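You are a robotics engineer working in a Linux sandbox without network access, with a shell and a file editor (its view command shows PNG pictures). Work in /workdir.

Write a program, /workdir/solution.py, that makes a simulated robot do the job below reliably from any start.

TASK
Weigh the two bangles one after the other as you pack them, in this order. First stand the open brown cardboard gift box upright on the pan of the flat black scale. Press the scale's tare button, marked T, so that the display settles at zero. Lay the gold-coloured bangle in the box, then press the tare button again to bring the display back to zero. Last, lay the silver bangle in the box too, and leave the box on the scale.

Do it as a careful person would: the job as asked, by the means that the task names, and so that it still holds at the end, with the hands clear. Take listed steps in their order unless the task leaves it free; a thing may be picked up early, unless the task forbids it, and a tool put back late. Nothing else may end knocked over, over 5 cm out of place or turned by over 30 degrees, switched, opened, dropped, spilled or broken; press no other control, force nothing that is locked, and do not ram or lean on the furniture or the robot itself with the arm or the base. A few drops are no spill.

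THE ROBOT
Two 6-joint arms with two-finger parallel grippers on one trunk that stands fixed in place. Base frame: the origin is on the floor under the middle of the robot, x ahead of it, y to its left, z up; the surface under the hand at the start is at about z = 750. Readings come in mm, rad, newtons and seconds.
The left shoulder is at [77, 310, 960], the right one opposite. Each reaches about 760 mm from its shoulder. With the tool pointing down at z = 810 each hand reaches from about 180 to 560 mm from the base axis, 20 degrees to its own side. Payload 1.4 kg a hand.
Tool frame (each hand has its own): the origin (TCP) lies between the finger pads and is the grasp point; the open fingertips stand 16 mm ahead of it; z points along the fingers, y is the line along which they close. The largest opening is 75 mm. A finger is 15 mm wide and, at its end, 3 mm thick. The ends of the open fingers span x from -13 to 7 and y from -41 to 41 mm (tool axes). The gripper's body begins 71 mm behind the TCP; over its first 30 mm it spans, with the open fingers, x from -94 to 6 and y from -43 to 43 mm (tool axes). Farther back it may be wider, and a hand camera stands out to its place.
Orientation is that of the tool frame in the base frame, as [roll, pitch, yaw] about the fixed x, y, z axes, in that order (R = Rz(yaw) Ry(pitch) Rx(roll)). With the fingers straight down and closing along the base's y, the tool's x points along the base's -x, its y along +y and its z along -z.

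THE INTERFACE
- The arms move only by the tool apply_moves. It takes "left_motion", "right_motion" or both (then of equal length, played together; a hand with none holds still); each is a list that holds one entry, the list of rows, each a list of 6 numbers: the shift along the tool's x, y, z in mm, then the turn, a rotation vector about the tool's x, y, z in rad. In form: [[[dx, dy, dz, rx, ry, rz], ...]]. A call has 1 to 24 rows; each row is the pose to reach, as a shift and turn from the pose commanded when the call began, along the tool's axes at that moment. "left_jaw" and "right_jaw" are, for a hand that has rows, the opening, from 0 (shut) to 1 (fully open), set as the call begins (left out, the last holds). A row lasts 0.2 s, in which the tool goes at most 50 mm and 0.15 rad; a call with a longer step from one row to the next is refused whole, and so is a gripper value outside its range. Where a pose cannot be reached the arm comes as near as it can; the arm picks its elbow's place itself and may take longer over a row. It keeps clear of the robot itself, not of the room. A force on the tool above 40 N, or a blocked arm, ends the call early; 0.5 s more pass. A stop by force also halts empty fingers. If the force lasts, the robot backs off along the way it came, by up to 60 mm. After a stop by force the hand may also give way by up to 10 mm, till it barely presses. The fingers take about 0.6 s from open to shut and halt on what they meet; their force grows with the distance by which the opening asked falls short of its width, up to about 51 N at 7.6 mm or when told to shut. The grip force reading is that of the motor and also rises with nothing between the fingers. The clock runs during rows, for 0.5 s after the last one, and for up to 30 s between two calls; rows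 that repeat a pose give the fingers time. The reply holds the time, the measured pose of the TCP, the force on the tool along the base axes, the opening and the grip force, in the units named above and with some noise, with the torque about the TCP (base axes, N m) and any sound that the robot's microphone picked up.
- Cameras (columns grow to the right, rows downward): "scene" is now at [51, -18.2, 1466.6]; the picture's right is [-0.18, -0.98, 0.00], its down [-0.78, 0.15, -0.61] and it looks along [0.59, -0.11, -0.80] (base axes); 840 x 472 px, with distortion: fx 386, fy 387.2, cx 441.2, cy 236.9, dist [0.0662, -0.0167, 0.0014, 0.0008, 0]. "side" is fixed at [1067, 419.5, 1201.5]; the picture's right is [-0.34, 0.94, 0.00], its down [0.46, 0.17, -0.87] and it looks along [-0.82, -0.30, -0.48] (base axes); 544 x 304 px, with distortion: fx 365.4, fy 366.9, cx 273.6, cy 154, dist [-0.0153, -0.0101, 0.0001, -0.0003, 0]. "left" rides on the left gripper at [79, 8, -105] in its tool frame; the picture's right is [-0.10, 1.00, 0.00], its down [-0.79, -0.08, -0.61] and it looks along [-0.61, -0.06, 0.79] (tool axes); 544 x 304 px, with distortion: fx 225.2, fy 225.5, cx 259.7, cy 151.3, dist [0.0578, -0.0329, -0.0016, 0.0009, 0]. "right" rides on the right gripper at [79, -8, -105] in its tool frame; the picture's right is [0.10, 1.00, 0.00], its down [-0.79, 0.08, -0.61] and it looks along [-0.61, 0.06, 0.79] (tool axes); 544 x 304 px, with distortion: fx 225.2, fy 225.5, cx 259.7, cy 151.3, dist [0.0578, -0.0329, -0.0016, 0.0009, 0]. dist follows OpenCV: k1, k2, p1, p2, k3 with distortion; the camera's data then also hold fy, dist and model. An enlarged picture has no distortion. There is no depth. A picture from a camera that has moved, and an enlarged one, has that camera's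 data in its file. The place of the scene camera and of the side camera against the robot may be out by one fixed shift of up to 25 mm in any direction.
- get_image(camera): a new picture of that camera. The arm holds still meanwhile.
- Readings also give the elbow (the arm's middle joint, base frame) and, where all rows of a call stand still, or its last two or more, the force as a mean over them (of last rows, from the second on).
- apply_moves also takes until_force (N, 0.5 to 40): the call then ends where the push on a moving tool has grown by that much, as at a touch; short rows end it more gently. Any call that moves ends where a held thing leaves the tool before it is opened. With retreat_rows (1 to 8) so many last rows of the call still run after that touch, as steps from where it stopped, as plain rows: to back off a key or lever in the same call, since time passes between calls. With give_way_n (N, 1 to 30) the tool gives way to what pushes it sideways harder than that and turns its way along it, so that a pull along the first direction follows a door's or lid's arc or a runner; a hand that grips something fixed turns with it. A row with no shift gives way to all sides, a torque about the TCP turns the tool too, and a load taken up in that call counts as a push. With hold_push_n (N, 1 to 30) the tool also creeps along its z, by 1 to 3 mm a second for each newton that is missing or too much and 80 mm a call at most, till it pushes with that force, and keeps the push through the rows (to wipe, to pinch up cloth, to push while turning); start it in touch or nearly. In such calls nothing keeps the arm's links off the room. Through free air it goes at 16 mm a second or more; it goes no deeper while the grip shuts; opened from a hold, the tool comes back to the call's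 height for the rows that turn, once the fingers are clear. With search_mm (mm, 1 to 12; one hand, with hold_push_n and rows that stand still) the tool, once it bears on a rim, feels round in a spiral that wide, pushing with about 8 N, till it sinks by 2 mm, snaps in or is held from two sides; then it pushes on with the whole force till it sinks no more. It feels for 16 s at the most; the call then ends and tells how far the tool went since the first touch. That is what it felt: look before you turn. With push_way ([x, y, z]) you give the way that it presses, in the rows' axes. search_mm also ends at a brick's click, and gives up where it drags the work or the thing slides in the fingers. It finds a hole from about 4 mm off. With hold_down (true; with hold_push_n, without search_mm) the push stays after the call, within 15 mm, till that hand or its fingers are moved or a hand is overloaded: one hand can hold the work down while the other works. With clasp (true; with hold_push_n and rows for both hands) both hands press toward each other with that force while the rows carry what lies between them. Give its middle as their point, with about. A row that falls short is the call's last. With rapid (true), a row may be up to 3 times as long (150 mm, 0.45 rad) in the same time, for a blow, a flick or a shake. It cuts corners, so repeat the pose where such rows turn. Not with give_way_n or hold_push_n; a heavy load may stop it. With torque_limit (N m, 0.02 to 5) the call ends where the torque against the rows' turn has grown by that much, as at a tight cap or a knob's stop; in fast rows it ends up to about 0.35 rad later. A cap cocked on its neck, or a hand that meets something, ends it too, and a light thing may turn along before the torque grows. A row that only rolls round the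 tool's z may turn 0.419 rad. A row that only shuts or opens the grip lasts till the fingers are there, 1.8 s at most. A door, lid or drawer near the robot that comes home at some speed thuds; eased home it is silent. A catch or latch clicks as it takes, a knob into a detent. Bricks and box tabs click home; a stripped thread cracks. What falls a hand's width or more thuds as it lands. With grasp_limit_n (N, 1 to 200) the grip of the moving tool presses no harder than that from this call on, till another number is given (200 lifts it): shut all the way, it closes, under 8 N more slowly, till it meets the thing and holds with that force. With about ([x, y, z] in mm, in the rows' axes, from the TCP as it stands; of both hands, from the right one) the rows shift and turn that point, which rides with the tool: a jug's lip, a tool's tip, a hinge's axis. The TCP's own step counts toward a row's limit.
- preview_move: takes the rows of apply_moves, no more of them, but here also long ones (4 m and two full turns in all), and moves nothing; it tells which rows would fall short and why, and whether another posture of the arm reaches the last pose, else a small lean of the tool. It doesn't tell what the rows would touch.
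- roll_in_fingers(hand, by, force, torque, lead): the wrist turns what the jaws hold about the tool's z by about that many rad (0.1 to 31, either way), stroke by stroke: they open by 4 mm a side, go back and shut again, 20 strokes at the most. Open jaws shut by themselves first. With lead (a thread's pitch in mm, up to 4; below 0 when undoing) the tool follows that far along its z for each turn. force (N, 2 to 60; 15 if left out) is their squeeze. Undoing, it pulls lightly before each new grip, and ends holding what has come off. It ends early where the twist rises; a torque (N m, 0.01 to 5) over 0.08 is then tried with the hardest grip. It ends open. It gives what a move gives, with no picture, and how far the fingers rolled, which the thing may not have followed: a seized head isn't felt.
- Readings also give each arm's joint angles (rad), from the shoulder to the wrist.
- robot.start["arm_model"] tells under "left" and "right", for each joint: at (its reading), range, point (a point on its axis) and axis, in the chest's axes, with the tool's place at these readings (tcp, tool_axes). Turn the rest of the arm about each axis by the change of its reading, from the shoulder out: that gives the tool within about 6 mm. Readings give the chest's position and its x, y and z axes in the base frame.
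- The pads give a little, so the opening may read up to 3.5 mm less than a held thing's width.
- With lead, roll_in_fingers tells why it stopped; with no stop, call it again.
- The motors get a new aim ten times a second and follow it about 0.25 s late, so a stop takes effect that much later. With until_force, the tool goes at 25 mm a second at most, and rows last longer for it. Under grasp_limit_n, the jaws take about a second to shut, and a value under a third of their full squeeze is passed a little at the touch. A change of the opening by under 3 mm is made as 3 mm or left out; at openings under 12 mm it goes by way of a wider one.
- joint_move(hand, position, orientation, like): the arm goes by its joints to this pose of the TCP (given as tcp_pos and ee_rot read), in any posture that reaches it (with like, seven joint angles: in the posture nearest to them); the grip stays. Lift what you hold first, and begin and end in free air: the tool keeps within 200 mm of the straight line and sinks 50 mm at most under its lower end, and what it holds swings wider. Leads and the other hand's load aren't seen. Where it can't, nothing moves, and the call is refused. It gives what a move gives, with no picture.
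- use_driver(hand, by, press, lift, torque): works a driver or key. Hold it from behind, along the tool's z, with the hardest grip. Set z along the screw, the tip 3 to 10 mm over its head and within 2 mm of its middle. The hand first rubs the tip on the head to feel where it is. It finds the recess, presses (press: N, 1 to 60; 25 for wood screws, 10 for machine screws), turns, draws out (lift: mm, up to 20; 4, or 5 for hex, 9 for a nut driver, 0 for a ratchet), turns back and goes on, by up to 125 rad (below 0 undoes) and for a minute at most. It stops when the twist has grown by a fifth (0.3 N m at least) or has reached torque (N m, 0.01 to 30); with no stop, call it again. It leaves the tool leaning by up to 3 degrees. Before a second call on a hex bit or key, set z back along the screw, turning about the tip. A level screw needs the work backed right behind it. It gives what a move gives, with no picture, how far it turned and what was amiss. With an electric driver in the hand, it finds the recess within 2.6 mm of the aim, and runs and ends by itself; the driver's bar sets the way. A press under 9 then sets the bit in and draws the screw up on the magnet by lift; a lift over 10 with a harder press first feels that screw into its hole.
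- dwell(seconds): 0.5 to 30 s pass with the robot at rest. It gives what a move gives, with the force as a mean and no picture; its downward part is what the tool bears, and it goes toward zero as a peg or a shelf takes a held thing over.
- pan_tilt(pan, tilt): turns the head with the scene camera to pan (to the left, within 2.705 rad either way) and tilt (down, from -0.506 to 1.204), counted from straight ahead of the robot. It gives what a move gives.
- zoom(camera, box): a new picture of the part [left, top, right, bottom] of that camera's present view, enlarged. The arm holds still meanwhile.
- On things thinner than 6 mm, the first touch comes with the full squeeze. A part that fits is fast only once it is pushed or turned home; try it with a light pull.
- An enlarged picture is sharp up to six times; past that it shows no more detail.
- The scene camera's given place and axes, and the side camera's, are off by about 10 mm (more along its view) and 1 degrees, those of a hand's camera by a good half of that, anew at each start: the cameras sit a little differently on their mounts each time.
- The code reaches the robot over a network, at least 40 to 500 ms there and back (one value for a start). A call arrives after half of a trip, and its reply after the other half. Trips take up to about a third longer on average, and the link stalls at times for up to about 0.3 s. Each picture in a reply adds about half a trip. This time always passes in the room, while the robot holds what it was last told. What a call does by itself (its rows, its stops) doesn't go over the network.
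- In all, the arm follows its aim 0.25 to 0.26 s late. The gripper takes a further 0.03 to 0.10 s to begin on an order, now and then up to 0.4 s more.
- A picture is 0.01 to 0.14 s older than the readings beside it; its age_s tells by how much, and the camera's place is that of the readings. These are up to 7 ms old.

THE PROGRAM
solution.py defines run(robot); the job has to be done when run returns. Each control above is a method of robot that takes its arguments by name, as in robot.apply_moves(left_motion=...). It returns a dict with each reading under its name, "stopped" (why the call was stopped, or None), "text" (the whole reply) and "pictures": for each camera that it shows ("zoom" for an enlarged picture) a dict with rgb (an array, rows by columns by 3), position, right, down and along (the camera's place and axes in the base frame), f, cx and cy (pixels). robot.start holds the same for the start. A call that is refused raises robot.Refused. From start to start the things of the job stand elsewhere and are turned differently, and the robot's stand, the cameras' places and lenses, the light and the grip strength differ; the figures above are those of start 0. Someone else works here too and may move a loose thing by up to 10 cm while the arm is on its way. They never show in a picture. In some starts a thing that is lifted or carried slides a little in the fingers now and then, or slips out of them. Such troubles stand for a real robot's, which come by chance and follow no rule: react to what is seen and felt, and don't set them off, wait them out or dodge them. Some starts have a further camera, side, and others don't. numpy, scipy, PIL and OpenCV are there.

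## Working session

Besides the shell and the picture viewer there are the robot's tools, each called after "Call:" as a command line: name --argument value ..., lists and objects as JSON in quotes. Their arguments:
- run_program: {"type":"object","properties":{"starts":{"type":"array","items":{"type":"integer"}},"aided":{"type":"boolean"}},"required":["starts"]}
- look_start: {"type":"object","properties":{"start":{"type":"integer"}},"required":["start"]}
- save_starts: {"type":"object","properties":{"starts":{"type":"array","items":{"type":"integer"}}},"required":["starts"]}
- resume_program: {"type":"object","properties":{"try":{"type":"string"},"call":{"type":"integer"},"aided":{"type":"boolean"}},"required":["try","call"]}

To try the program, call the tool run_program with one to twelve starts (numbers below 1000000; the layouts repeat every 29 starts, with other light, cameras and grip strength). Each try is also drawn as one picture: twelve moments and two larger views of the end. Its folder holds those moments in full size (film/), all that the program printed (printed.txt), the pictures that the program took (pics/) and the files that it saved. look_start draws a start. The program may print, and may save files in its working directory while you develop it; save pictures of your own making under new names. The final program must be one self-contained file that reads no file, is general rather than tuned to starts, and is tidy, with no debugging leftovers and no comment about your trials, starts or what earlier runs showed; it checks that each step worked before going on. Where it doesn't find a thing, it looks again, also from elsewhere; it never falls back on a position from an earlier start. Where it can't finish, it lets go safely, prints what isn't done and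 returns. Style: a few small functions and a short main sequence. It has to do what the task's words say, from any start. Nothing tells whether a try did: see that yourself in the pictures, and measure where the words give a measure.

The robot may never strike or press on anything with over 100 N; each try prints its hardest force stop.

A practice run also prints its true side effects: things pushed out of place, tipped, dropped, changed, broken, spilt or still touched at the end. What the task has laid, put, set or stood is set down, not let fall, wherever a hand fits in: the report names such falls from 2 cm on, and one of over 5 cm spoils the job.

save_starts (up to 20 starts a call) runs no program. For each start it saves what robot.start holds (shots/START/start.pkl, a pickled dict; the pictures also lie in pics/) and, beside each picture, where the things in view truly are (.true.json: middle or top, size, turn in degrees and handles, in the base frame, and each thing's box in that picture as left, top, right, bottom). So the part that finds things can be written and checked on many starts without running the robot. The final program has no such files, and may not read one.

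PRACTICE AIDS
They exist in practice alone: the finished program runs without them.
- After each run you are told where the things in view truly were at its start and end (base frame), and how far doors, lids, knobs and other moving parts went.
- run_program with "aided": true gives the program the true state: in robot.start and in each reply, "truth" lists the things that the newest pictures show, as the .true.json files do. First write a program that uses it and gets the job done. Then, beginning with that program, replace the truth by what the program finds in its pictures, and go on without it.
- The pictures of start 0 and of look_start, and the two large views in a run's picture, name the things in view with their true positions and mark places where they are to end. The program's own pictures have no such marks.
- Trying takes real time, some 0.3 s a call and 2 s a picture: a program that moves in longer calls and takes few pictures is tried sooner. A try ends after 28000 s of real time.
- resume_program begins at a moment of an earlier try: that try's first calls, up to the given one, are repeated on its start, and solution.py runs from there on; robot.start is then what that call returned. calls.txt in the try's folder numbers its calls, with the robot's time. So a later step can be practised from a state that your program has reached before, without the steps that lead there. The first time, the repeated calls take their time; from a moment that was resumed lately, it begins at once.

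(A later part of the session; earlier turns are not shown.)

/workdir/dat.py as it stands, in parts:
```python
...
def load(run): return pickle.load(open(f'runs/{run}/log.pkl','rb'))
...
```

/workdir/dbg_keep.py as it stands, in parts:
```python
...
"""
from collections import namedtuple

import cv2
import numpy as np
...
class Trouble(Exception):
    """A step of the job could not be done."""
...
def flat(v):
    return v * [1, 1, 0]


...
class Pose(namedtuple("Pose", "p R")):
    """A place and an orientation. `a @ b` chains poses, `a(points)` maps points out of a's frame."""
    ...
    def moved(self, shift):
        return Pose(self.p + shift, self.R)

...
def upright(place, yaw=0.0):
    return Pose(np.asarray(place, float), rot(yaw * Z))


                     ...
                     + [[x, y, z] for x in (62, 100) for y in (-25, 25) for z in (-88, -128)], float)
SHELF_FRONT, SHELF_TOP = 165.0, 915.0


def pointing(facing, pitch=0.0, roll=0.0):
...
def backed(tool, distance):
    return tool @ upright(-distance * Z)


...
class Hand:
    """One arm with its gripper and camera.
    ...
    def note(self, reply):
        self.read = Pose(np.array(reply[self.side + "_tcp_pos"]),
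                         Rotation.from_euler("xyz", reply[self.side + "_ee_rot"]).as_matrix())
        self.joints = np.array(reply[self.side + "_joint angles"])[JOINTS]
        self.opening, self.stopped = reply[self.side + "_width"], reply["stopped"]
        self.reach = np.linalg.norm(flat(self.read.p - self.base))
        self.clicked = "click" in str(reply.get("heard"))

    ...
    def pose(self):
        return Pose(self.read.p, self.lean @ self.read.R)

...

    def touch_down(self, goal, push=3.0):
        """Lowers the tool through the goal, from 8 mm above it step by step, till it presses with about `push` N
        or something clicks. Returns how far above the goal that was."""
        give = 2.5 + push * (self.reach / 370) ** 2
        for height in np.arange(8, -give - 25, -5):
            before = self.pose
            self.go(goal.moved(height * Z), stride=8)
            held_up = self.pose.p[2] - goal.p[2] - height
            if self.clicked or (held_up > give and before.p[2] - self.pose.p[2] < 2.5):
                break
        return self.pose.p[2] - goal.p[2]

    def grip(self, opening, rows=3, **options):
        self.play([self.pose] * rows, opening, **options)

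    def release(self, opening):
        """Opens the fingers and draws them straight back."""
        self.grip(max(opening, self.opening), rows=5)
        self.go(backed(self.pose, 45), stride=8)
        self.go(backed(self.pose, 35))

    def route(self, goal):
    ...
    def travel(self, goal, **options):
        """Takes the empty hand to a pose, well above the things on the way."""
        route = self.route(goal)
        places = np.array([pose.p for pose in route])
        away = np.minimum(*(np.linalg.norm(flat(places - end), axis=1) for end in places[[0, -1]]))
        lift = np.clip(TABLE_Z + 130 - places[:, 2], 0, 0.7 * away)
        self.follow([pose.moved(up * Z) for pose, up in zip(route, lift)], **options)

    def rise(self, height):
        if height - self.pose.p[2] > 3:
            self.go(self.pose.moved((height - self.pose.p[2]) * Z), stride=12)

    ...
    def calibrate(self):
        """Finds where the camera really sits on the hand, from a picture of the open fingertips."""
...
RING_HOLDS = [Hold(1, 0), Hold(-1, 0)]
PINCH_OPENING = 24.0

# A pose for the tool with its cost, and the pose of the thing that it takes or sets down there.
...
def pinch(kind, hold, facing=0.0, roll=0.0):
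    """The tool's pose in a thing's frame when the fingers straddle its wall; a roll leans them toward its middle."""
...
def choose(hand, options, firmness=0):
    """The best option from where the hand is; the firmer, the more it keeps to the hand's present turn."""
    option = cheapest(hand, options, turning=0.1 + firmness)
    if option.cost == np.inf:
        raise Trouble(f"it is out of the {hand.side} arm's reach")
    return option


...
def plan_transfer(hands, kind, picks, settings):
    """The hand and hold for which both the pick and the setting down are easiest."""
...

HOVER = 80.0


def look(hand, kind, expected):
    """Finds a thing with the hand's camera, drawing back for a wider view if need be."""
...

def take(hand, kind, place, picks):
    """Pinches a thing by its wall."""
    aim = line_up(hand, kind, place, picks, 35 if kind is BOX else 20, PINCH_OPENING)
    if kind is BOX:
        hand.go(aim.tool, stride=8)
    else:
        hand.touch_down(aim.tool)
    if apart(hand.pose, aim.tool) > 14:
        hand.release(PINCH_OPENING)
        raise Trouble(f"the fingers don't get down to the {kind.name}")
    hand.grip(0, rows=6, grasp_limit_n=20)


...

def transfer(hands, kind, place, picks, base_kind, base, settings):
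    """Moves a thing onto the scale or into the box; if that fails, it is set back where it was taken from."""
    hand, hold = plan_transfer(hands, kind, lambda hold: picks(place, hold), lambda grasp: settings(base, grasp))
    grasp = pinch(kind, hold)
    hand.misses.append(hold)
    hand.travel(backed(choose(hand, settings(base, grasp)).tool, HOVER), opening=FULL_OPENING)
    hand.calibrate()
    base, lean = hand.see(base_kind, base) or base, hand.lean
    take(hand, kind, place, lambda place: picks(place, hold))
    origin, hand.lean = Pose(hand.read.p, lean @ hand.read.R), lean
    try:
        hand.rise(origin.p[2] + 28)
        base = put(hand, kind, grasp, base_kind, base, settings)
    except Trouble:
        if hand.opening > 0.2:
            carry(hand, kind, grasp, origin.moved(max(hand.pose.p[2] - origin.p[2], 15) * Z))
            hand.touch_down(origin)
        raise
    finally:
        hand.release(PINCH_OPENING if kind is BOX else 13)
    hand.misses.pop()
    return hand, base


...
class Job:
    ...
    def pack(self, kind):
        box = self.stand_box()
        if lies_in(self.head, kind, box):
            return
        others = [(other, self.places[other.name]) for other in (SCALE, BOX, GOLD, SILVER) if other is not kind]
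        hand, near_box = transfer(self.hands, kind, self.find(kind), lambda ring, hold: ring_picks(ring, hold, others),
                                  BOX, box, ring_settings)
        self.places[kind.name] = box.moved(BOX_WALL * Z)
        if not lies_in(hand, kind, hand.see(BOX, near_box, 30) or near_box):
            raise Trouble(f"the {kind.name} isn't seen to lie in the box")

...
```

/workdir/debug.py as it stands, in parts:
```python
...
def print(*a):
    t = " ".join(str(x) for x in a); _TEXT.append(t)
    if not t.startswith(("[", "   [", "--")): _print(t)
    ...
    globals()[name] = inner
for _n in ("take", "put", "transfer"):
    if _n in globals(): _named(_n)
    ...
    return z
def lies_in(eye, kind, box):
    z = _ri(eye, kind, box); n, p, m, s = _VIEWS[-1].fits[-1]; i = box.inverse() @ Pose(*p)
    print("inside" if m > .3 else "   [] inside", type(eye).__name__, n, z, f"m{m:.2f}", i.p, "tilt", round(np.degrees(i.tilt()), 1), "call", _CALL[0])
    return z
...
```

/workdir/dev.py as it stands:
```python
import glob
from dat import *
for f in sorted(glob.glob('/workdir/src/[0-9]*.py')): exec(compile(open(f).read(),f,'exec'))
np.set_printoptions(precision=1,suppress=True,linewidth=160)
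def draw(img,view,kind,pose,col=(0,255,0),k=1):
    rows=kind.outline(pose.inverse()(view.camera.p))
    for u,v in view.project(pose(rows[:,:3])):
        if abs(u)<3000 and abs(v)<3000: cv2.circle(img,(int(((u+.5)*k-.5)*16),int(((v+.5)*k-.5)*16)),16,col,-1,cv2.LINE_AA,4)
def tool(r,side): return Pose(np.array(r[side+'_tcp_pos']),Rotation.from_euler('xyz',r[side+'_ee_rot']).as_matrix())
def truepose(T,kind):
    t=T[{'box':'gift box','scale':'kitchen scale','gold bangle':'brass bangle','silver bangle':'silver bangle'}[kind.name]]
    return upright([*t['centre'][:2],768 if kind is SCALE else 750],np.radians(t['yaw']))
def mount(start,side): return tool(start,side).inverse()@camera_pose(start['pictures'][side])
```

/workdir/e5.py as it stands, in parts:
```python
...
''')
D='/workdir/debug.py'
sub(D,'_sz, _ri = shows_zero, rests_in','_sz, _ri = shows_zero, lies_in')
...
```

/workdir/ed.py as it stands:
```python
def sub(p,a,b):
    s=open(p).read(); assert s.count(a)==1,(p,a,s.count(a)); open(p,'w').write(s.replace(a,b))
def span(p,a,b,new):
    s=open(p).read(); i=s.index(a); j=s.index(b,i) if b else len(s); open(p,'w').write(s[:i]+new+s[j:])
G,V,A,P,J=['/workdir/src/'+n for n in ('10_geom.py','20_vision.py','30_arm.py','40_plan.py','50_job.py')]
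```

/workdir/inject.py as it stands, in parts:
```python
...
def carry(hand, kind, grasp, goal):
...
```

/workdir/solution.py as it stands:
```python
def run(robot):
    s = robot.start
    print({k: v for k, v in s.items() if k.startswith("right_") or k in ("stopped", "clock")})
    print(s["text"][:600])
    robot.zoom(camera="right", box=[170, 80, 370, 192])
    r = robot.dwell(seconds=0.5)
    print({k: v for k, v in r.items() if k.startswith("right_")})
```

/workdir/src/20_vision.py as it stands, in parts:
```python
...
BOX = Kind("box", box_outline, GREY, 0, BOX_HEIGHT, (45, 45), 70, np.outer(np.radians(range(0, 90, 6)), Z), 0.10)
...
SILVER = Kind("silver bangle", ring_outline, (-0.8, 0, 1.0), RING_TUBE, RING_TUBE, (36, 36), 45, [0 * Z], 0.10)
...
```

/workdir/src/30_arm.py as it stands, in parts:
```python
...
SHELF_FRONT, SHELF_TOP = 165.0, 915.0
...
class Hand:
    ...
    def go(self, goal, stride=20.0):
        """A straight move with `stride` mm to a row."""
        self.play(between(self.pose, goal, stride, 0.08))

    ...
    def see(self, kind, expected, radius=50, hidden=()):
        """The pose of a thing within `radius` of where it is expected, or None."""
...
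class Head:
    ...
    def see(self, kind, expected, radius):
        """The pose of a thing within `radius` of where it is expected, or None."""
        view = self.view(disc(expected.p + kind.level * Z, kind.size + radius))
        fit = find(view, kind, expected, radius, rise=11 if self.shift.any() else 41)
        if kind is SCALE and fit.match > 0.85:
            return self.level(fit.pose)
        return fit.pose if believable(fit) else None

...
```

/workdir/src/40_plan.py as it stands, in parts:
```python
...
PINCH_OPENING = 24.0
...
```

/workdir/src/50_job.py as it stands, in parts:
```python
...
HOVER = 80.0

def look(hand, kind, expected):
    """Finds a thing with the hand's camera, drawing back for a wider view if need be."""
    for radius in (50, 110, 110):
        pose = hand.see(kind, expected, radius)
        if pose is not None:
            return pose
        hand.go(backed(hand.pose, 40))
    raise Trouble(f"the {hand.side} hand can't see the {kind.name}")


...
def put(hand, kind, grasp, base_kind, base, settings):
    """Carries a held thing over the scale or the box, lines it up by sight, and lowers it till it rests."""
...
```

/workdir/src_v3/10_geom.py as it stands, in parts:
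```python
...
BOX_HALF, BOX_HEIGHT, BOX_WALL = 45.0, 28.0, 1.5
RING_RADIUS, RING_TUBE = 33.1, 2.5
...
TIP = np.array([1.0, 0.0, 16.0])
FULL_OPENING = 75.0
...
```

```bash
cd /workdir && rm -rf src_v4 && cp -r src src_v4 && python3 - <<'EOF'
from ed import *
# arm: gentler touch-down where the arm is stiff; a named retreat
span(A, "    def touch_down(self, goal, push=3.0):", "    def grip(self", '''    def touch_down(self, goal, push=3.0):
        """Lowers the tool through the goal, from 8 mm above it step by step, till it presses with about `push` N
        or something clicks. The arm is stiffer near its shoulder. Returns how far above the goal that was."""
        give, step = 2.5 + push * (self.reach / 370) ** 2, np.clip(self.reach / 60, 3, 5)
        for height in np.arange(8, -give - 25, -step):
            before = self.pose
            self.go(goal.moved(height * Z), stride=8)
            held_up = self.pose.p[2] - goal.p[2] - height
            if self.clicked or (held_up > give and before.p[2] - self.pose.p[2] < step / 2):
                break
        return self.pose.p[2] - goal.p[2]

''')
sub(A, '''        """Opens the fingers and draws them straight back."""
        self.grip(max(opening, self.opening), rows=5)
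        self.go(backed(self.pose, 45), stride=8)
        self.go(backed(self.pose, 35))
''', '''        """Opens the fingers and draws them straight back, slowly at first."""
        self.grip(max(opening, self.opening), rows=5)
        self.go(backed(self.pose, 45), stride=8)
        self.go(backed(self.pose, HOVER - 45))
''')
sub(A, "SHELF_FRONT, SHELF_TOP = 165.0, 915.0\n", "SHELF_FRONT, SHELF_TOP = 165.0, 915.0\nHOVER = 80.0\n")
sub(J, "HOVER = 80.0\n\n\n", "")
sub(P, "PINCH_OPENING = 24.0\n", "PINCH_OPENING, PACKING_OPENING = 24.0, 13.0\n")
sub(J, '''def take(hand, kind, place, picks):
    """Pinches a thing by its wall."""
''', '''def straddle(hand, kind, place, picks):
    """Brings the open fingers round a thing's wall."""
''')
sub(J, '''        raise Trouble(f"the fingers don't get down to the {kind.name}")
    hand.grip(0, rows=6, grasp_limit_n=20)
''', '''        raise Trouble(f"the fingers don't get down to the {kind.name}")
''')
span(J, "def transfer(hands", "def lies_in(", '''def put_back(hand, kind, grasp, origin):
    """Sets whatever is still in the fingers down where it was taken from."""
    for _ in range(3):
        with suppress(Trouble, hand.robot.Refused):
            if hand.opening > 0.2:
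                carry(hand, kind, grasp, origin.moved(max(hand.pose.p[2] - origin.p[2], 15) * Z))
                hand.touch_down(origin)
            return


def transfer(hands, kind, place, picks, base_kind, base, settings):
    """Moves a thing onto the scale or into the box. The silver bangle is let go with the fingertips just above
    the gold one, so that they don't spread between that and the box's wall."""
    hand, hold = plan_transfer(hands, kind, lambda hold: picks(place, hold), lambda grasp: settings(base, grasp))
    grasp = pinch(kind, hold)
    hand.misses.append(hold)
    hand.travel(backed(choose(hand, settings(base, grasp)).tool, HOVER), opening=FULL_OPENING)
    hand.calibrate()
    base, lean = hand.see(base_kind, base) or base, hand.lean
    straddle(hand, kind, place, lambda place: picks(place, hold))
    origin, hand.lean = Pose(hand.read.p, lean @ hand.read.R), lean
    try:
        hand.grip(0, rows=6, grasp_limit_n=20)
        hand.rise(origin.p[2] + 28)
        base = put(hand, kind, grasp, base_kind, base, settings)
        if kind is SILVER:
            hand.rise(hand.pose.p[2] + 2 * RING_TUBE + 1)
    except (Trouble, hand.robot.Refused):
        put_back(hand, kind, grasp, origin)
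        raise
    finally:
        hand.release(PINCH_OPENING if kind is BOX else PACKING_OPENING)
    hand.misses.pop()
    return hand, base


def leave_box(hand, box):
    """Checks that the box stayed behind as the fingers drew back; if it is wedged on them, sets it down again."""
    rest = backed(hand.pose, -HOVER)
    for lift in (10, 15):
        if hand.see(BOX, box.moved(hand.pose.p - rest.p), 15) is None:
            break
        hand.touch_down(rest)
        hand.grip(0, rows=6)
        hand.rise(hand.pose.p[2] + lift)
        hand.release(PACKING_OPENING)


''')
sub(J, '''        self.places[kind.name] = box.moved(BOX_WALL * Z)
''', '''        self.places[kind.name] = box.moved(BOX_WALL * Z)
        leave_box(hand, near_box)
''')
sub(G, "from collections import namedtuple\n", "from collections import namedtuple\nfrom contextlib import suppress\n")
sub('/workdir/debug.py', '("take", "put", "transfer")', '("straddle", "put", "put_back", "leave_box", "transfer")')
EOF
cat inject.py; grep -n "HOVER" src/*.py
```

```text
# ================= recovery test: lets go of each thing once on its way
_dropped, _carry, _follow = set(), carry, Hand.follow
def carry(hand, kind, grasp, goal):
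    if kind.name in _dropped: return _carry(hand, kind, grasp, goal)
    _dropped.add(kind.name)
    share = np.random.default_rng(int(abs(hand.robot.start["right_tcp_pos"][0]) * 10) + len(_dropped)).uniform(0.05, 1)
    def follow(self, route, **k):
        _follow(self, route[:max(2, int(share * len(route)))], **k)
        self.grip(14, rows=5); self.go(backed(self.pose, 3)); self.grip(0, rows=5)
        raise Trouble(f"TEST let go of the {kind.name} at {share:.2f}, width {self.opening}")
    Hand.follow = follow
    try: _carry(hand, kind, grasp, goal)
    finally: Hand.follow = _follow
src/30_arm.py:7:HOVER = 80.0
src/30_arm.py:177:        self.go(backed(self.pose, HOVER - 45))
src/50_job.py:15:    distance = HOVER
src/50_job.py:25:            clearance = min(clearance + 15, HOVER)
src/50_job.py:27:            hand.go(backed(hand.pose, HOVER - clearance))
src/50_job.py:28:        distance = HOVER if off > 30 and turn < 4 else clearance
src/50_job.py:113:    hand.travel(backed(choose(hand, settings(base, grasp)).tool, HOVER), opening=FULL_OPENING)
src/50_job.py:135:    rest = backed(hand.pose, -HOVER)
```

Call:
save_starts --starts '[226,229]'

```text
shots/226: start.pkl, pics/000_scene.true.json, pics/000_right.true.json, pics/000_left.true.json, pics/000_side.true.json
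shots/229: start.pkl, pics/000_scene.true.json, pics/000_right.true.json, pics/000_left.true.json, pics/000_side.true.json
```

```bash
cd /workdir && cat > mkprobe.py <<'EOF'
import pickle,sys,glob,numpy as np
start,body=sys.argv[1],open(sys.argv[2]).read()
s=pickle.load(open(f'shots/{start}/start.pkl','rb'))
def plain(x):
    if isinstance(x,dict): return {k:plain(v) for k,v in x.items() if k!='rgb'}
    return x.tolist() if isinstance(x,np.ndarray) else x
keep={k:plain(v) for k,v in s.items() if k not in ('text','truth')}
src=''.join(open(f).read() for f in sorted(glob.glob('src/[0-9]*.py')))
open('solution.py','w').write(src+f'''
_START={keep!r}
for _c in _START["pictures"]: _START["pictures"][_c]["rgb"]=np.zeros((304,544,3),np.uint8)
def resumed(robot, side):
    class R: start=_START
    hand=Hand(R, side); hand.robot=robot; hand.note(robot.start); hand.command=hand.read
    return hand
'''+body+open('debug.py').read())
EOF
cat > p1.py <<'EOF'
def run(robot):
    side = min(("left","right"), key=lambda s: robot.start[s+"_tcp_pos"][2])
    hand = resumed(robot, side)
    hand.command = hand.read.moved(-6 * Z)
    print(side, hand.pose.p, hand.opening)
    box = hand.see(BOX, upright(flat(hand.pose(TIP + 33 * Y)) + 768 * Z), 30)
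    print("box", box and box.p)
    if NEW: hand.rise(hand.pose.p[2] + 2 * RING_TUBE + 1)
    hand.release(PACKING_OPENING)
    leave_box(hand, box)
    print(lies_in(hand, SILVER, hand.see(BOX, box, 30) or box))
NEW = False
EOF
python3 mkprobe.py 226 p1.py && python3 -m py_compile solution.py
```

```text
(no output)
```

Call:
resume_program --try "017_start226" --call 139

```text
start 226: the program ran to its end; ended at 247 s after 7 calls; force stops 0; side effects: gift box is still touched; brass bangle is still touched; picture: runs/024_start226/film.png
truly, at the start (base frame, mm): gift box middle [776.0, 183.0, 764.0], turned -162.0 degrees; kitchen scale pan top [585.0, -20.0, 768.0], turned -135.0 degrees; kitchen scale tare button middle [473.0, 15.0, 769.0], slid to -0.0 (shut 0.0, open 2.0); brass bangle middle [357.0, -88.0, 752.0], turned -96.0 degrees; gift box top [776.0, 183.0, 751.0], turned -162.0 degrees; silver bangle middle [441.0, -237.0, 752.0], turned -64.0 degrees; kitchen scale middle [573.0, -7.0, 759.0], turned -135.0 degrees; pliers middle [630.0, -259.0, 758.0], turned -65.0 degrees; teaspoon middle [523.0, -382.0, 757.0], turned -50.0 degrees
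truly, at the end (base frame, mm): gift box middle [560.0, -21.0, 825.0], turned 177.0 degrees; kitchen scale pan top [585.0, -20.0, 768.0], turned -135.0 degrees; kitchen scale tare button middle [473.0, 15.0, 769.0], slid to -0.0 (shut 0.0, open 2.0); brass bangle middle [570.0, -14.0, 817.0], turned -91.0 degrees; gift box top [563.0, -21.0, 812.0], turned 177.0 degrees; silver bangle middle [555.0, -23.0, 818.0], turned -64.0 degrees; kitchen scale middle [573.0, -7.0, 759.0], turned -135.0 degrees; pliers middle [630.0, -259.0, 758.0], turned -65.0 degrees; ruler middle [615.0, -375.0, 751.0], turned -43.0 degrees; teaspoon middle [523.0, -382.0, 757.0], turned -50.0 degrees; cream pearl bead middle [920.0, -50.0, 766.0], turned -97.0 degrees; cream pearl bead middle [921.0, -55.0, 766.0], turned -126.0 degrees; bead organiser lid middle [879.0, -267.0, 777.0], turned to -0.0 degrees (shut 0.0, open 110.0); bead organiser box middle [879.0, -267.0, 764.0], turned -134.0 degrees
truly, parts that move: kitchen scale tare button slides from 0 (shut) to 2 (open) mm: -0 at the start, -0 to 2 on the way, -0 at the end; bead organiser lid turns from 0 (shut) to 110 (open) degrees: -0 at the start, -0 to -0 on the way, -0 at the end
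right [552.4 -19.3 790.5] 4.3
box [583.2  -2.8 771. ]
inside Hand silver bangle False m0.33 [-19.   15.9   8.7] tilt 0.9 call 7
False
```

```bash
cd /workdir && cat runs/024_start226/debug.txt; cat sh2.py; cat sh.py | head -40
```

```text
right [552.4 -19.3 790.5] 4.3
   [1] find box m0.82 s0.90 p[583.9  -2.4 772.6] d[-3.1 10.   4.6] yaw81 tilt2.5 cpu1.8
box [583.2  -2.8 771. ]
[2] r n5 to[552.4 -19.3 790.5] err[-0.3  0.6  4. ] ang[ 0.4 -0.   0.4] w12.1   
[3] r n6 to[545.9 -19.5 839.1] err[ -6.   -2.8 -22.2] ang[-1.6  1.6  0.2] w12.5   
[4] r n2 to[536.1 -22.  851.7] err[ -7.   -3.  -21.6] ang[-1.5  1.7  0.3] w12.5   
-- leave_box
   [5] find box m0.57 s0.58 p[557.2  -9.8 865.8] d[-19.6  -9.7  15.1] yaw41 tilt2.5 cpu1.9
   [6] find box m0.61 s1.03 p[561.5  -7.8 780.3] d[-21.7  -4.9   9.3] yaw84 tilt1.7 cpu2.0
   [7] find silver bangle m0.33 s0.82 p[564.6 -19.1 779.8] d[-18.6 -16.3   7.2] yaw0 tilt0.9 cpu0.9
inside Hand silver bangle False m0.33 [-19.   15.9   8.7] tilt 0.9 call 7
Falsefrom sh import *
ims=[];lab=[];plain='plain' in sys.argv
for a in sys.argv[1:]:
    if ':' not in a: continue
    run,calls=a.split(':'); V,L=views(run if 'start' in run else sorted(glob.glob(f'runs/*_start{run}'))[-1][5:])
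    for c in calls.split(','):
        for v in V:
            if v['call']==int(c): ims.append(render(v,plain)); lab.append(f"{run[-8:]}:{c} "+' '.join(f'{f[2]:.2f}/{f[3]:.2f}' for f in v['fits'][:1]))
mont(ims,'v/s.png',cols=3,labels=lab)
import sys
from dev import *
KINDS={k.name:k for k in (BOX,SCALE,GOLD,SILVER,FINGERS)}
def views(run):
    V,L=pickle.load(open(f'runs/{run}/log.pkl','rb')); return V,L
def mk(v):
    pic=dict(v['pic']); pic['rgb']=cv2.imdecode(v['png'],1); view=View(pic,Pose(*v['camera']))
    view.logs[cv2.imdecode(v['mask'],0)>0]=np.nan; view.rgb=pic['rgb']; return view
def render(v,plain=False):
    view=mk(v); im=view.rgb[...,::-1].copy()
    if not plain:
        m=np.isnan(view.logs[...,0]).astype(np.uint8); e=cv2.morphologyEx(m,cv2.MORPH_GRADIENT,np.ones((2,2)))>0; im[e]=(255,80,0)
        for n,p,ma,se in v['fits'][:3]: draw(im,view,KINDS[n],Pose(*p),(0,255,0) if ma>.65 else (0,0,255))
    return cv2.resize(im,(544,304),interpolation=cv2.INTER_AREA)
if __name__=='__main__':
    run=sys.argv[1]; V,L=views(run); plain='plain' in sys.argv
    calls=[int(a) for a in sys.argv[2:] if a.isdigit()]
    S=[v for v in V if not calls or v['call'] in calls]
    mont([render(v,plain) for v in S],'v/s.png',cols=3,labels=[f"{v['call']} "+' '.join(f'{f[2]:.2f}' for f in v['fits'][:2]) for v in S])
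```

```bash
cd /workdir && python3 sh.py 024_start226
```

```text
(no output)
```

View /workdir/v/s.png

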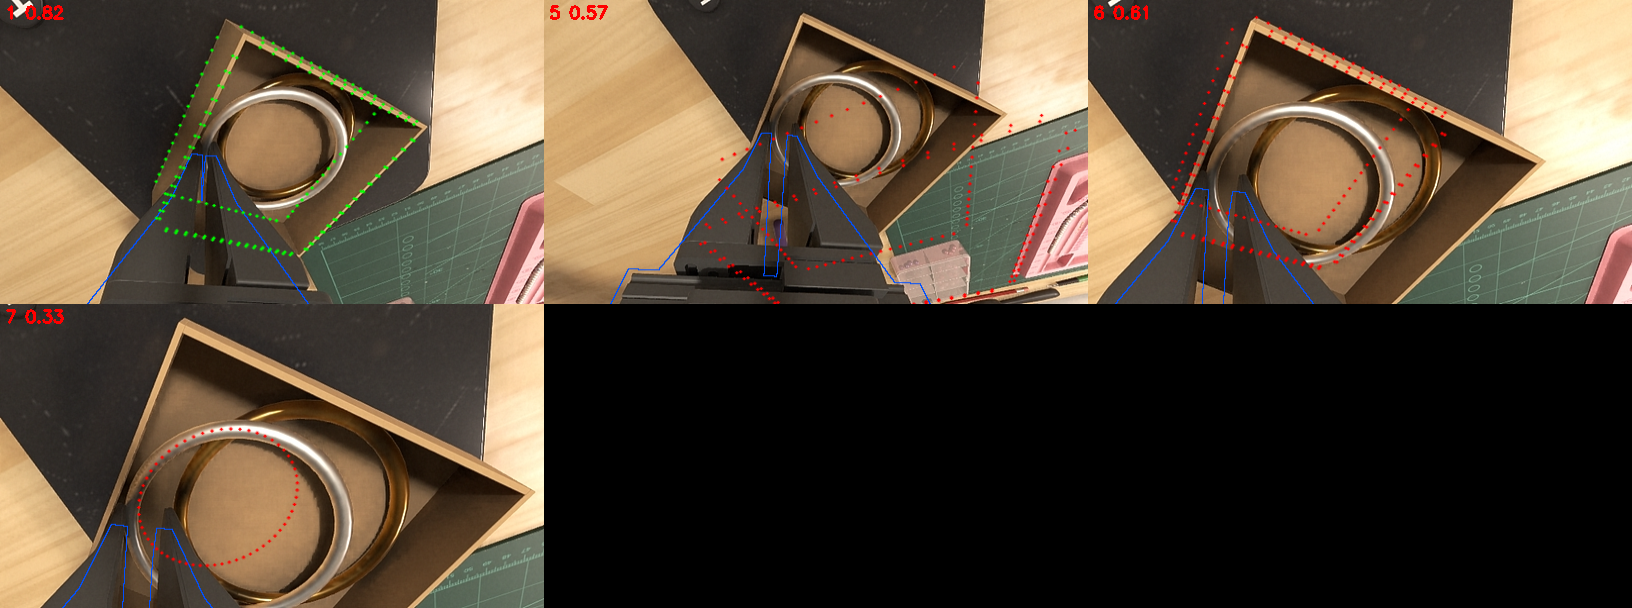

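```bash
cd /workdir && python3 - <<'EOF'
from ed import *
span(J, "def leave_box(hand, box):", "def lies_in(", "")
sub(J, "def transfer(hands", '''def leave_box(hand, box, rest):
    """Checks that the box stayed as the fingers drew back from `rest`; if it is wedged on them, sets it down again."""
    for lift in (8, 12):
        if hand.see(BOX, box.moved(hand.pose.p - rest.p), 15) is None:
            break
        hand.touch_down(rest)
        hand.grip(0, rows=6)
        hand.rise(hand.pose.p[2] + lift)
        rest = hand.pose
        hand.release(PACKING_OPENING)


def transfer(hands''')
sub(J, '''    finally:
        hand.release(PINCH_OPENING if kind is BOX else PACKING_OPENING)
''', '''    finally:
        rest = hand.pose
        hand.release(PINCH_OPENING if kind is BOX else PACKING_OPENING)
    if kind is not BOX:
        leave_box(hand, base, rest)
''')
sub(J, "        leave_box(hand, near_box)\n", "")
sub(A, '''        """Opens the fingers and draws them straight back, slowly at first."""''', '''        """Opens the fingers and draws them straight back."""''')
sub(A, "backed(self.pose, HOVER - 45)", "backed(self.pose, 35)")
sub(A, "HOVER = 80.0\n", "")
sub(J, "def look(hand", "HOVER = 80.0\n\n\ndef look(hand")
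EOF
head -8 src/50_job.py
cat > p1.py <<'EOF'
def run(robot):
    side = min(("left","right"), key=lambda s: robot.start[s+"_tcp_pos"][2])
    hand = resumed(robot, side)
    hand.command = hand.read.moved(np.array([-6, -3, -27.]))
    print(side, hand.pose.p, hand.opening)
    box = hand.see(BOX, upright(flat(hand.pose(TIP + 33 * Y)) + 768 * Z), 30)
    print("box", box and box.p)
    if NEW: hand.rise(hand.pose.p[2] + 2 * RING_TUBE + 1)
    rest = hand.pose
    hand.release(PACKING_OPENING)
    leave_box(hand, box, rest)
    print(lies_in(hand, SILVER, hand.see(BOX, box, 30) or box))
NEW = False
EOF
python3 mkprobe.py 226 p1.py && python3 -m py_compile solution.py
```

```text
# ---------------------------------------------------------------- handling

HOVER = 80.0


def look(hand, kind, expected):
    """Finds a thing with the hand's camera, drawing back for a wider view if need be."""
    for radius in (50, 110, 110):
```

Call:
resume_program --try "017_start226" --call 139

```text
start 226: the program ran to its end; ended at 256 s after 15 calls; force stops 0; side effects: gift box was let fall 4 cm into its place; picture: runs/025_start226/film.png
truly, at the start (base frame, mm): gift box middle [776.0, 183.0, 764.0], turned -162.0 degrees; kitchen scale pan top [585.0, -20.0, 768.0], turned -135.0 degrees; kitchen scale tare button middle [473.0, 15.0, 769.0], slid to -0.0 (shut 0.0, open 2.0); brass bangle middle [357.0, -88.0, 752.0], turned -96.0 degrees; gift box top [776.0, 183.0, 751.0], turned -162.0 degrees; silver bangle middle [441.0, -237.0, 752.0], turned -64.0 degrees; kitchen scale middle [573.0, -7.0, 759.0], turned -135.0 degrees; pliers middle [630.0, -259.0, 758.0], turned -65.0 degrees; teaspoon middle [523.0, -382.0, 757.0], turned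 -50.0 degrees
truly, at the end (base frame, mm): gift box middle [583.0, -14.0, 782.0], turned 178.0 degrees; kitchen scale pan top [585.0, -20.0, 768.0], turned -135.0 degrees; kitchen scale tare button middle [473.0, 15.0, 769.0], slid to -0.0 (shut 0.0, open 2.0); brass bangle middle [589.0, -7.0, 772.0], turned -93.0 degrees; gift box top [583.0, -14.0, 769.0], turned 178.0 degrees; silver bangle middle [582.0, -18.0, 776.0], turned -51.0 degrees; kitchen scale middle [573.0, -7.0, 759.0], turned -135.0 degrees; pliers middle [630.0, -259.0, 758.0], turned -65.0 degrees; ruler middle [615.0, -375.0, 751.0], turned -43.0 degrees; teaspoon middle [523.0, -382.0, 757.0], turned -50.0 degrees; bead organiser lid middle [879.0, -267.0, 777.0], turned to -0.0 degrees (shut 0.0, open 110.0); bead organiser box middle [879.0, -267.0, 764.0], turned -134.0 degrees
truly, parts that move: kitchen scale tare button slides from 0 (shut) to 2 (open) mm: -0 at the start, -0 to -0 on the way, -0 at the end; bead organiser lid turns from 0 (shut) to 110 (open) degrees: -0 at the start, -0 to -0 on the way, -0 at the end
right [552.4 -19.3 790.5] 4.3
box [583.2  -2.8 771. ]
inside Hand silver bangle True m1.00 [-4.6 -1.6  3.2] tilt 7.1 call 15
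True
```

```bash
cd /workdir && cat runs/025_start226/debug.txt; python3 sh.py 025_start226; sed -i 's/^NEW = False/NEW = True/' p1.py; python3 mkprobe.py 226 p1.py
```

```text
right [552.4 -19.3 790.5] 4.3
   [1] find box m0.83 s0.90 p[583.9  -2.4 772.6] d[-3.1 10.   4.6] yaw81 tilt2.6 cpu2.1
box [583.2  -2.8 771. ]
[2] r n5 to[552.4 -19.3 790.5] err[ 0.4 -0.3  9.8] ang[-0.9  1.   0.4] w12.1   
[3] r n6 to[547.4 -19.4 845. ] err[0.6 2.3 6.7] ang[-0.7  0.9  0.3] w12.1   
[4] r n2 to[544.4 -16.5 886.5] err[  3.6  -0.6 -34.7] ang[0. 0. 0.] w12.1   
-- leave_box
   [5] find box m0.89 s0.86 p[580.1   3.  841.5] d[1.2 3.7 9.2] yaw85 tilt11.7 cpu1.7
[6] r n7 to[552.4 -19.3 798.5] err[ 2.6  4.2 32.1] ang[-1.5  1.3  0.5] w12.1   
[7] r n5 to[552.4 -19.3 793.5] err[ 2.7  3.4 36.5] ang[-1.6  1.4  0.5] w12.1   
[8] r n6 to[555.1 -15.9 830. ] err[ 0.4 -0.5 -0.5] ang[-0.1 -0.   0. ] w0.8   
[9] r n1 to[555.5 -16.4 837.5] err[-5.5 -3.3 -9.3] ang[-0.5  1.  -0. ] w0.8   
[10] r n5 to[550.  -19.7 828.2] err[0.6 0.5 2.3] ang[ 0.1 -0.3  0.1] w12.9   
[11] r n6 to[546.1 -18.1 875.3] err[-9.3 -3.3 -7.1] ang[-0.5  0.8  0.2] w12.9   
[12] r n2 to[533.8 -20.2 903. ] err[5.4 3.9 8.5] ang[ 1.6 -3.9  0.4] w12.9   
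   [13] find box m0.61 s0.77 p[550.1  24.5 862.9] d[-22.3  24.    8.5] yaw43 tilt1.1 cpu1.7
   [14] find box m0.96 s1.19 p[588.4   0.9 780. ] d[5.2 3.7 8.9] yaw85 tilt1.2 cpu0.1
   [15] find silver bangle m1.00 s1.00 p[590.   -1.1 783.7] d[ 1.2 -4.8  1.7] yaw0 tilt7.1 cpu0.0
inside Hand silver bangle True m1.00 [-4.6 -1.6  3.2] tilt 7.1 call 15
True
```

View /workdir/v/s.png

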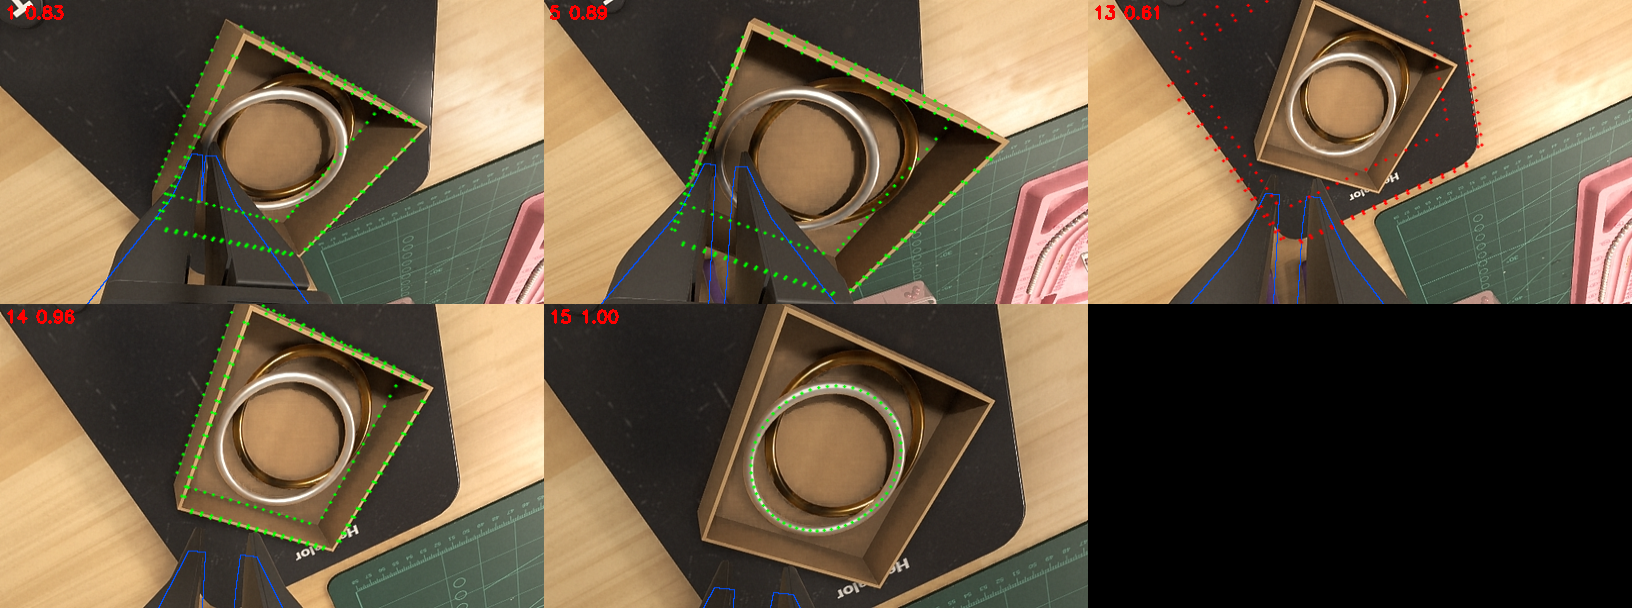

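Call:
resume_program --try "017_start226" --call 139

```text
start 226: the program ran to its end; ended at 267 s after 21 calls; force stops 0; side effects: gift box is still touched; picture: runs/026_start226/film.png
truly, at the start (base frame, mm): gift box middle [776.0, 183.0, 764.0], turned -162.0 degrees; kitchen scale pan top [585.0, -20.0, 768.0], turned -135.0 degrees; kitchen scale tare button middle [473.0, 15.0, 769.0], slid to -0.0 (shut 0.0, open 2.0); brass bangle middle [357.0, -88.0, 752.0], turned -96.0 degrees; gift box top [776.0, 183.0, 751.0], turned -162.0 degrees; silver bangle middle [441.0, -237.0, 752.0], turned -64.0 degrees; kitchen scale middle [573.0, -7.0, 759.0], turned -135.0 degrees; pliers middle [630.0, -259.0, 758.0], turned -65.0 degrees; teaspoon middle [523.0, -382.0, 757.0], turned -50.0 degrees
truly, at the end (base frame, mm): gift box middle [619.0, 5.0, 782.0], turned 179.0 degrees; kitchen scale pan top [585.0, -20.0, 768.0], turned -135.0 degrees; kitchen scale tare button middle [473.0, 15.0, 769.0], slid to -0.0 (shut 0.0, open 2.0); brass bangle middle [627.0, 12.0, 772.0], turned -95.0 degrees; gift box top [619.0, 5.0, 769.0], turned 179.0 degrees; silver bangle middle [619.0, 7.0, 777.0], turned -49.0 degrees; kitchen scale middle [573.0, -7.0, 759.0], turned -135.0 degrees; pliers middle [630.0, -259.0, 758.0], turned -65.0 degrees; cream pearl bead middle [927.0, 11.0, 766.0], turned -145.0 degrees; cream pearl bead middle [930.0, 16.0, 766.0], turned -89.0 degrees; blue pearl bead middle [933.0, 21.0, 766.0], turned -124.0 degrees; cream pearl bead middle [936.0, 26.0, 766.0], turned -46.0 degrees; cream pearl bead middle [940.0, 30.0, 766.0], turned -138.0 degrees; cream pearl bead middle [943.0, 34.0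, 766.0], turned -45.0 degrees; cream pearl bead middle [947.0, 38.0, 766.0], turned 170.0 degrees; ruler middle [615.0, -375.0, 751.0], turned -43.0 degrees
truly, parts that move: kitchen scale tare button slides from 0 (shut) to 2 (open) mm: -0 at the start, -0 to -0 on the way, -0 at the end; bead organiser lid turns from 0 (shut) to 110 (open) degrees: -0 at the start, -0 to -0 on the way, -0 at the end
right [552.4 -19.3 790.5] 4.3
box [583.2  -2.8 771.1]
inside Hand silver bangle True m1.00 [ 2.3 -1.   5.6] tilt 4.7 call 21
True
```

```bash
cd /workdir && cat runs/026_start226/debug.txt; python3 - <<'EOF'
import pickle
for run in ('024','025','026'):
    V,L=pickle.load(open(f'runs/{run}_start226/log.pkl','rb'))
    print(run)
    for c,n,r in L:
        if n!='apply_moves': continue
        t=[l for l in r['text'].split('\n') if not l.startswith(('left','right_','chest','head','clock'))]
        print(c,r['right_tcp_pos'],r['right_joint angles'],r['right_force'],t)
EOF
```

```text
right [552.4 -19.3 790.5] 4.3
   [1] find box m0.83 s0.90 p[583.9  -2.4 772.7] d[-3.2 10.   4.7] yaw81 tilt2.5 cpu1.8
box [583.2  -2.8 771.1]
[2] r n1 to[552.4 -19.3 796.5] err[ 4.7  2.  15.4] ang[-0.4 -0.1  0.3] w4.3   
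[3] r n5 to[557.1 -17.3 811.9] err[ 5.8  2.1 16.4] ang[-0.1 -0.3  0.1] w13.3   
[4] r n6 to[556.4 -15.3 872.8] err[  1.5   0.6 -33.7] ang[-0.3  1.   0.1] w13.3   
[5] r n2 to[553.5 -14.6 873.8] err[ -3.7  -5.3 -43.4] ang[-1.4  1.9  0.1] w13.3   
-- leave_box
   [6] find box m0.92 s0.99 p[592.2  -3.5 779.7] d[16.4  1.9 -9.9] yaw81 tilt0.9 cpu1.8
[7] r n2 to[557.1 -17.3 819.9] err[ 14.3   7.8 -17.8] ang[ 1.  -0.8  0.1] w13.3   
[8] r n3 to[557.1 -17.3 814.9] err[ 19.7  11.  -12.8] ang[ 1.4 -2.4  0.2] w12.9   
[9] r n3 to[557.1 -17.3 809.9] err[26.  13.4 -8.5] ang[ 2.4 -3.8 -0.3] w12.9   
[10] r n4 to[557.1 -17.3 804.9] err[27.1 15.4 -3.7] ang[ 2.5 -4.3  0.1] w12.9   
[11] r n4 to[557.1 -17.3 799.9] err[33.8 16.3  1.4] ang[ 3.5 -5.7 -0.2] w12.9   
[12] r n5 to[557.1 -17.3 794.9] err[35.7 20.3  5.4] ang[ 4.1 -6.6 -0. ] w12.9   
[13] r n6 to[557.1 -17.3 789.9] err[42.1 22.4 11.6] ang[ 5.1 -7.6 -0.4] w12.9   
[14] r n6 to[599.2   5.1 801.5] err[12.4  6.2  2.3] ang[ 1.  -1.7  0.2] w0.0   
[15] r n1 to[611.6  11.3 811.8] err[ -0.8   1.1 -10.9] ang[-0.1  0.2  0.1] w0.0   
[16] r n5 to[610.8  12.4 800.9] err[6.6 0.6 5.8] ang[ 0.9 -1.6 -0. ] w12.9   
[17] r n6 to[603.    7.6 849. ] err[ -2.1  -1.3 -40.9] ang[-1.2  2.4 -0.1] w12.9   
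[18] r n2 to[591.1   2.9 841.5] err[  0.5  -0.4 -34.4] ang[-0.8  1.6 -0.1] w12.9   
   [19] find box m0.40 s0.72 p[584.3 -23.3 778.6] d[ 20.4 -10.6   1.3] yaw48 tilt2.2 cpu1.5
   [20] find box m0.77 s0.91 p[620.2  22.7 777.2] d[37.  25.5  6. ] yaw86 tilt1.0 cpu1.9
   [21] find silver bangle m1.00 s0.78 p[621.8  24.8 783.2] d[1.2 2.2 4.1] yaw-0 tilt4.7 cpu0.0
inside Hand silver bangle True m1.00 [ 2.3 -1.   5.6] tilt 4.7 call 21
True024
2 [552.1, -18.7, 794.5] [0.457, 1.155, 0.0, 0.798, 1.011, 1.611, 1.852] [5.0, 2.3, 8.9] ["right joints allow a turn about the tool's z of: [0.175, -0.349]"]
3 [539.9, -22.3, 816.9] [0.464, 1.112, 0.0, 0.787, 1.107, 1.625, 1.855] [5.1, 1.6, -3.3] ["right joints allow a turn about the tool's z of: [0.175, -0.349]"]
4 [529.1, -25.0, 830.1] [0.473, 1.093, 0.0, 0.761, 1.189, 1.634, 1.857] [-2.0, -1.4, -3.8] ["right joints allow a turn about the tool's z of: [0.175, -0.349]"]
025
2 [552.8, -19.6, 800.3] [0.459, 1.199, 0.0, 0.682, 1.108, 1.623, 1.852] [-7.2, -3.7, 0.5] ["right joints allow a turn about the tool's z of: [0.175, -0.175]"]
3 [548.0, -17.1, 851.7] [0.468, 1.297, 0.0, 0.278, 1.438, 1.63, 1.854] [-0.9, -1.2, -1.7] ["right joints allow a turn about the tool's z of: [0.175, 0.0]"]
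4 [548.0, -17.1, 851.8] [0.468, 1.297, 0.0, 0.278, 1.438, 1.63, 1.854] [0.3, -0.9, -1.3] ["right hand out of reach, approached as far as the arm can: row 1 (row 1: the arm can't take that pose from this posture; short by 22.0 mm and 0.035 rad)", "right joints allow a turn about the tool's z of: [0.175, 0.0]"]
6 [555.0, -15.1, 830.6] [0.466, 1.335, 0.0, 0.284, 1.382, 1.632, 1.857] [-2.6, -0.9, 1.8] ["right hand out of reach, approached as far as the arm can: row 2 (row 2: the arm can't take that pose from this posture; short by 31.0 mm and 0.017 rad)", "right joints allow a turn about the tool's z of: [0.175, 0.0]"]
7 [555.1, -15.9, 830.0] [0.464, 1.337, 0.0, 0.284, 1.382, 1.632, 1.855] [-1.5, -0.5, 0.4] ["right hand out of reach, approached as far as the arm can: row 1 (row 1: the arm can't take that pose from this posture; short by 5.0 mm and 0.07 rad)", "right joints allow a turn about the tool's z of: [0.175, 0.0]"]
8 [555.5, -16.4, 829.5] [0.464, 1.333, 0.0, 0.293, 1.377, 1.634, 1.855] [-0.3, 0.9, -0.8] ["right hand out of reach, approached as far as the arm can: row 1 (row 1: the arm can't take that pose from this posture; short by 33.0 mm and 0.035 rad)", "right joints allow a turn about the tool's z of: [0.175, 0.0]"]
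9 [550.0, -19.7, 828.2] [0.464, 1.276, 0.0, 0.412, 1.335, 1.634, 1.855] [7.2, 3.1, -0.5] ["right joints allow a turn about the tool's z of: [0.175, 0.0]"]
10 [550.6, -19.2, 830.5] [0.464, 1.271, 0.0, 0.415, 1.333, 1.634, 1.854] [-2.1, -0.9, -0.4] ["right joints allow a turn about the tool's z of: [0.175, 0.0]"]
11 [536.8, -21.4, 868.2] [0.473, 1.204, 0.0, 0.394, 1.436, 1.637, 1.857] [6.8, 2.7, -2.0] ["right joints allow a turn about the tool's z of: [0.175, 0.0]"]
12 [539.2, -16.3, 911.5] [0.48, 1.15, 0.0, 0.337, 1.473, 1.644, 1.859] [0.4, -0.9, -0.5] ["right joints allow a turn about the tool's z of: [0.175, 0.0]"]
026
2 [557.1, -17.3, 811.9] [0.459, 1.199, 0.0, 0.642, 1.131, 1.623, 1.854] [-11.0, -5.7, -0.6] ["right joints allow a turn about the tool's z of: [0.175, -0.175]"]
3 [562.9, -15.2, 828.3] [0.459, 1.274, 0.0, 0.428, 1.265, 1.628, 1.85] [-5.7, -3.5, 0.0] ["right joints allow a turn about the tool's z of: [0.175, 0.0]"]
4 [557.9, -14.7, 839.1] [0.463, 1.339, 0.0, 0.248, 1.398, 1.627, 1.854] [-0.5, -0.3, 0.2] ["right hand out of reach, approached as far as the arm can: row 1 (row 1: the arm can't take that pose from this posture; short by 10.0 mm and 0.0 rad)", "right joints allow a turn about the tool's z of: [0.175, 0.0]"]
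5 [549.8, -19.9, 830.4] [0.464, 1.279, 0.0, 0.396, 1.349, 1.635, 1.852] [4.7, 1.7, -2.3] ["right joints allow a turn about the tool's z of: [0.175, 0.0]"]
7 [571.4, -9.5, 802.1] [0.459, 1.299, 0.0, 0.49, 1.15, 1.623, 1.852] [8.8, 3.7, 2.5] ["right joints allow a turn about the tool's z of: [0.175, 0.0]"]
8 [576.8, -6.3, 802.1] [0.463, 1.29, 0.0, 0.515, 1.105, 1.628, 1.854] [7.2, 2.4, 3.8] ["right joints allow a turn about the tool's z of: [0.175, 0.0]"]
9 [583.1, -3.9, 801.4] [0.459, 1.279, 0.0, 0.546, 1.052, 1.625, 1.859] [8.5, 5.0, 3.1] ["right joints allow a turn about the tool's z of: [0.175, -0.175]"]
10 [584.2, -1.9, 801.2] [0.463, 1.285, 0.0, 0.539, 1.047, 1.627, 1.855] [-9.0, -4.9, 3.1] ["right joints allow a turn about the tool's z of: [0.175, -0.175]"]
11 [590.9, -1.0, 801.3] [0.457, 1.276, 0.0, 0.565, 1.0, 1.621, 1.857] [10.6, 4.4, 2.6] ["right joints allow a turn about the tool's z of: [0.175, -0.175]"]
12 [592.8, 3.0, 800.3] [0.461, 1.272, 0.0, 0.583, 0.967, 1.62, 1.857] [-5.9, -3.8, 3.0] ["right joints allow a turn about the tool's z of: [0.175, -0.175]"]
13 [599.2, 5.1, 801.5] [0.459, 1.292, 0.0, 0.548, 0.96, 1.613, 1.862] [10.4, 5.3, 4.4] ["right joints allow a turn about the tool's z of: [0.175, -0.175]"]
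14 [611.6, 11.3, 803.8] [0.457, 1.421, 0.0, 0.291, 1.054, 1.611, 1.861] [-2.4, -1.1, 5.2] ["right hand out of reach, approached as far as the arm can: row 2 (row 2: the arm can't take that pose from this posture; short by 12.0 mm and 0.035 rad)", "right joints allow a turn about the tool's z of: [0.175, 0.0]"]
15 [610.8, 12.4, 800.9] [0.459, 1.442, 0.0, 0.258, 1.068, 1.607, 1.859] [0.1, -1.0, 4.7] ["right hand out of reach, approached as far as the arm can: row 1 (row 1: the arm can't take that pose from this posture; short by 8.0 mm and 0.017 rad)", "right joints allow a turn about the tool's z of: [0.175, 0.0]"]
16 [617.4, 13.0, 806.7] [0.456, 1.401, 0.0, 0.33, 1.005, 1.607, 1.855] [0.1, -0.5, 7.0] ["right joints allow a turn about the tool's z of: [0.175, 0.0]"]
17 [600.9, 6.3, 808.1] [0.459, 1.271, 0.0, 0.571, 0.942, 1.611, 1.861] [5.6, 3.0, -1.5] ["right joints allow a turn about the tool's z of: [0.175, -0.175]"]
18 [591.6, 2.5, 807.1] [0.459, 1.232, 0.0, 0.642, 0.941, 1.611, 1.864] [11.1, 5.8, -0.8] ["right joints allow a turn about the tool's z of: [0.175, -0.175]"]
```

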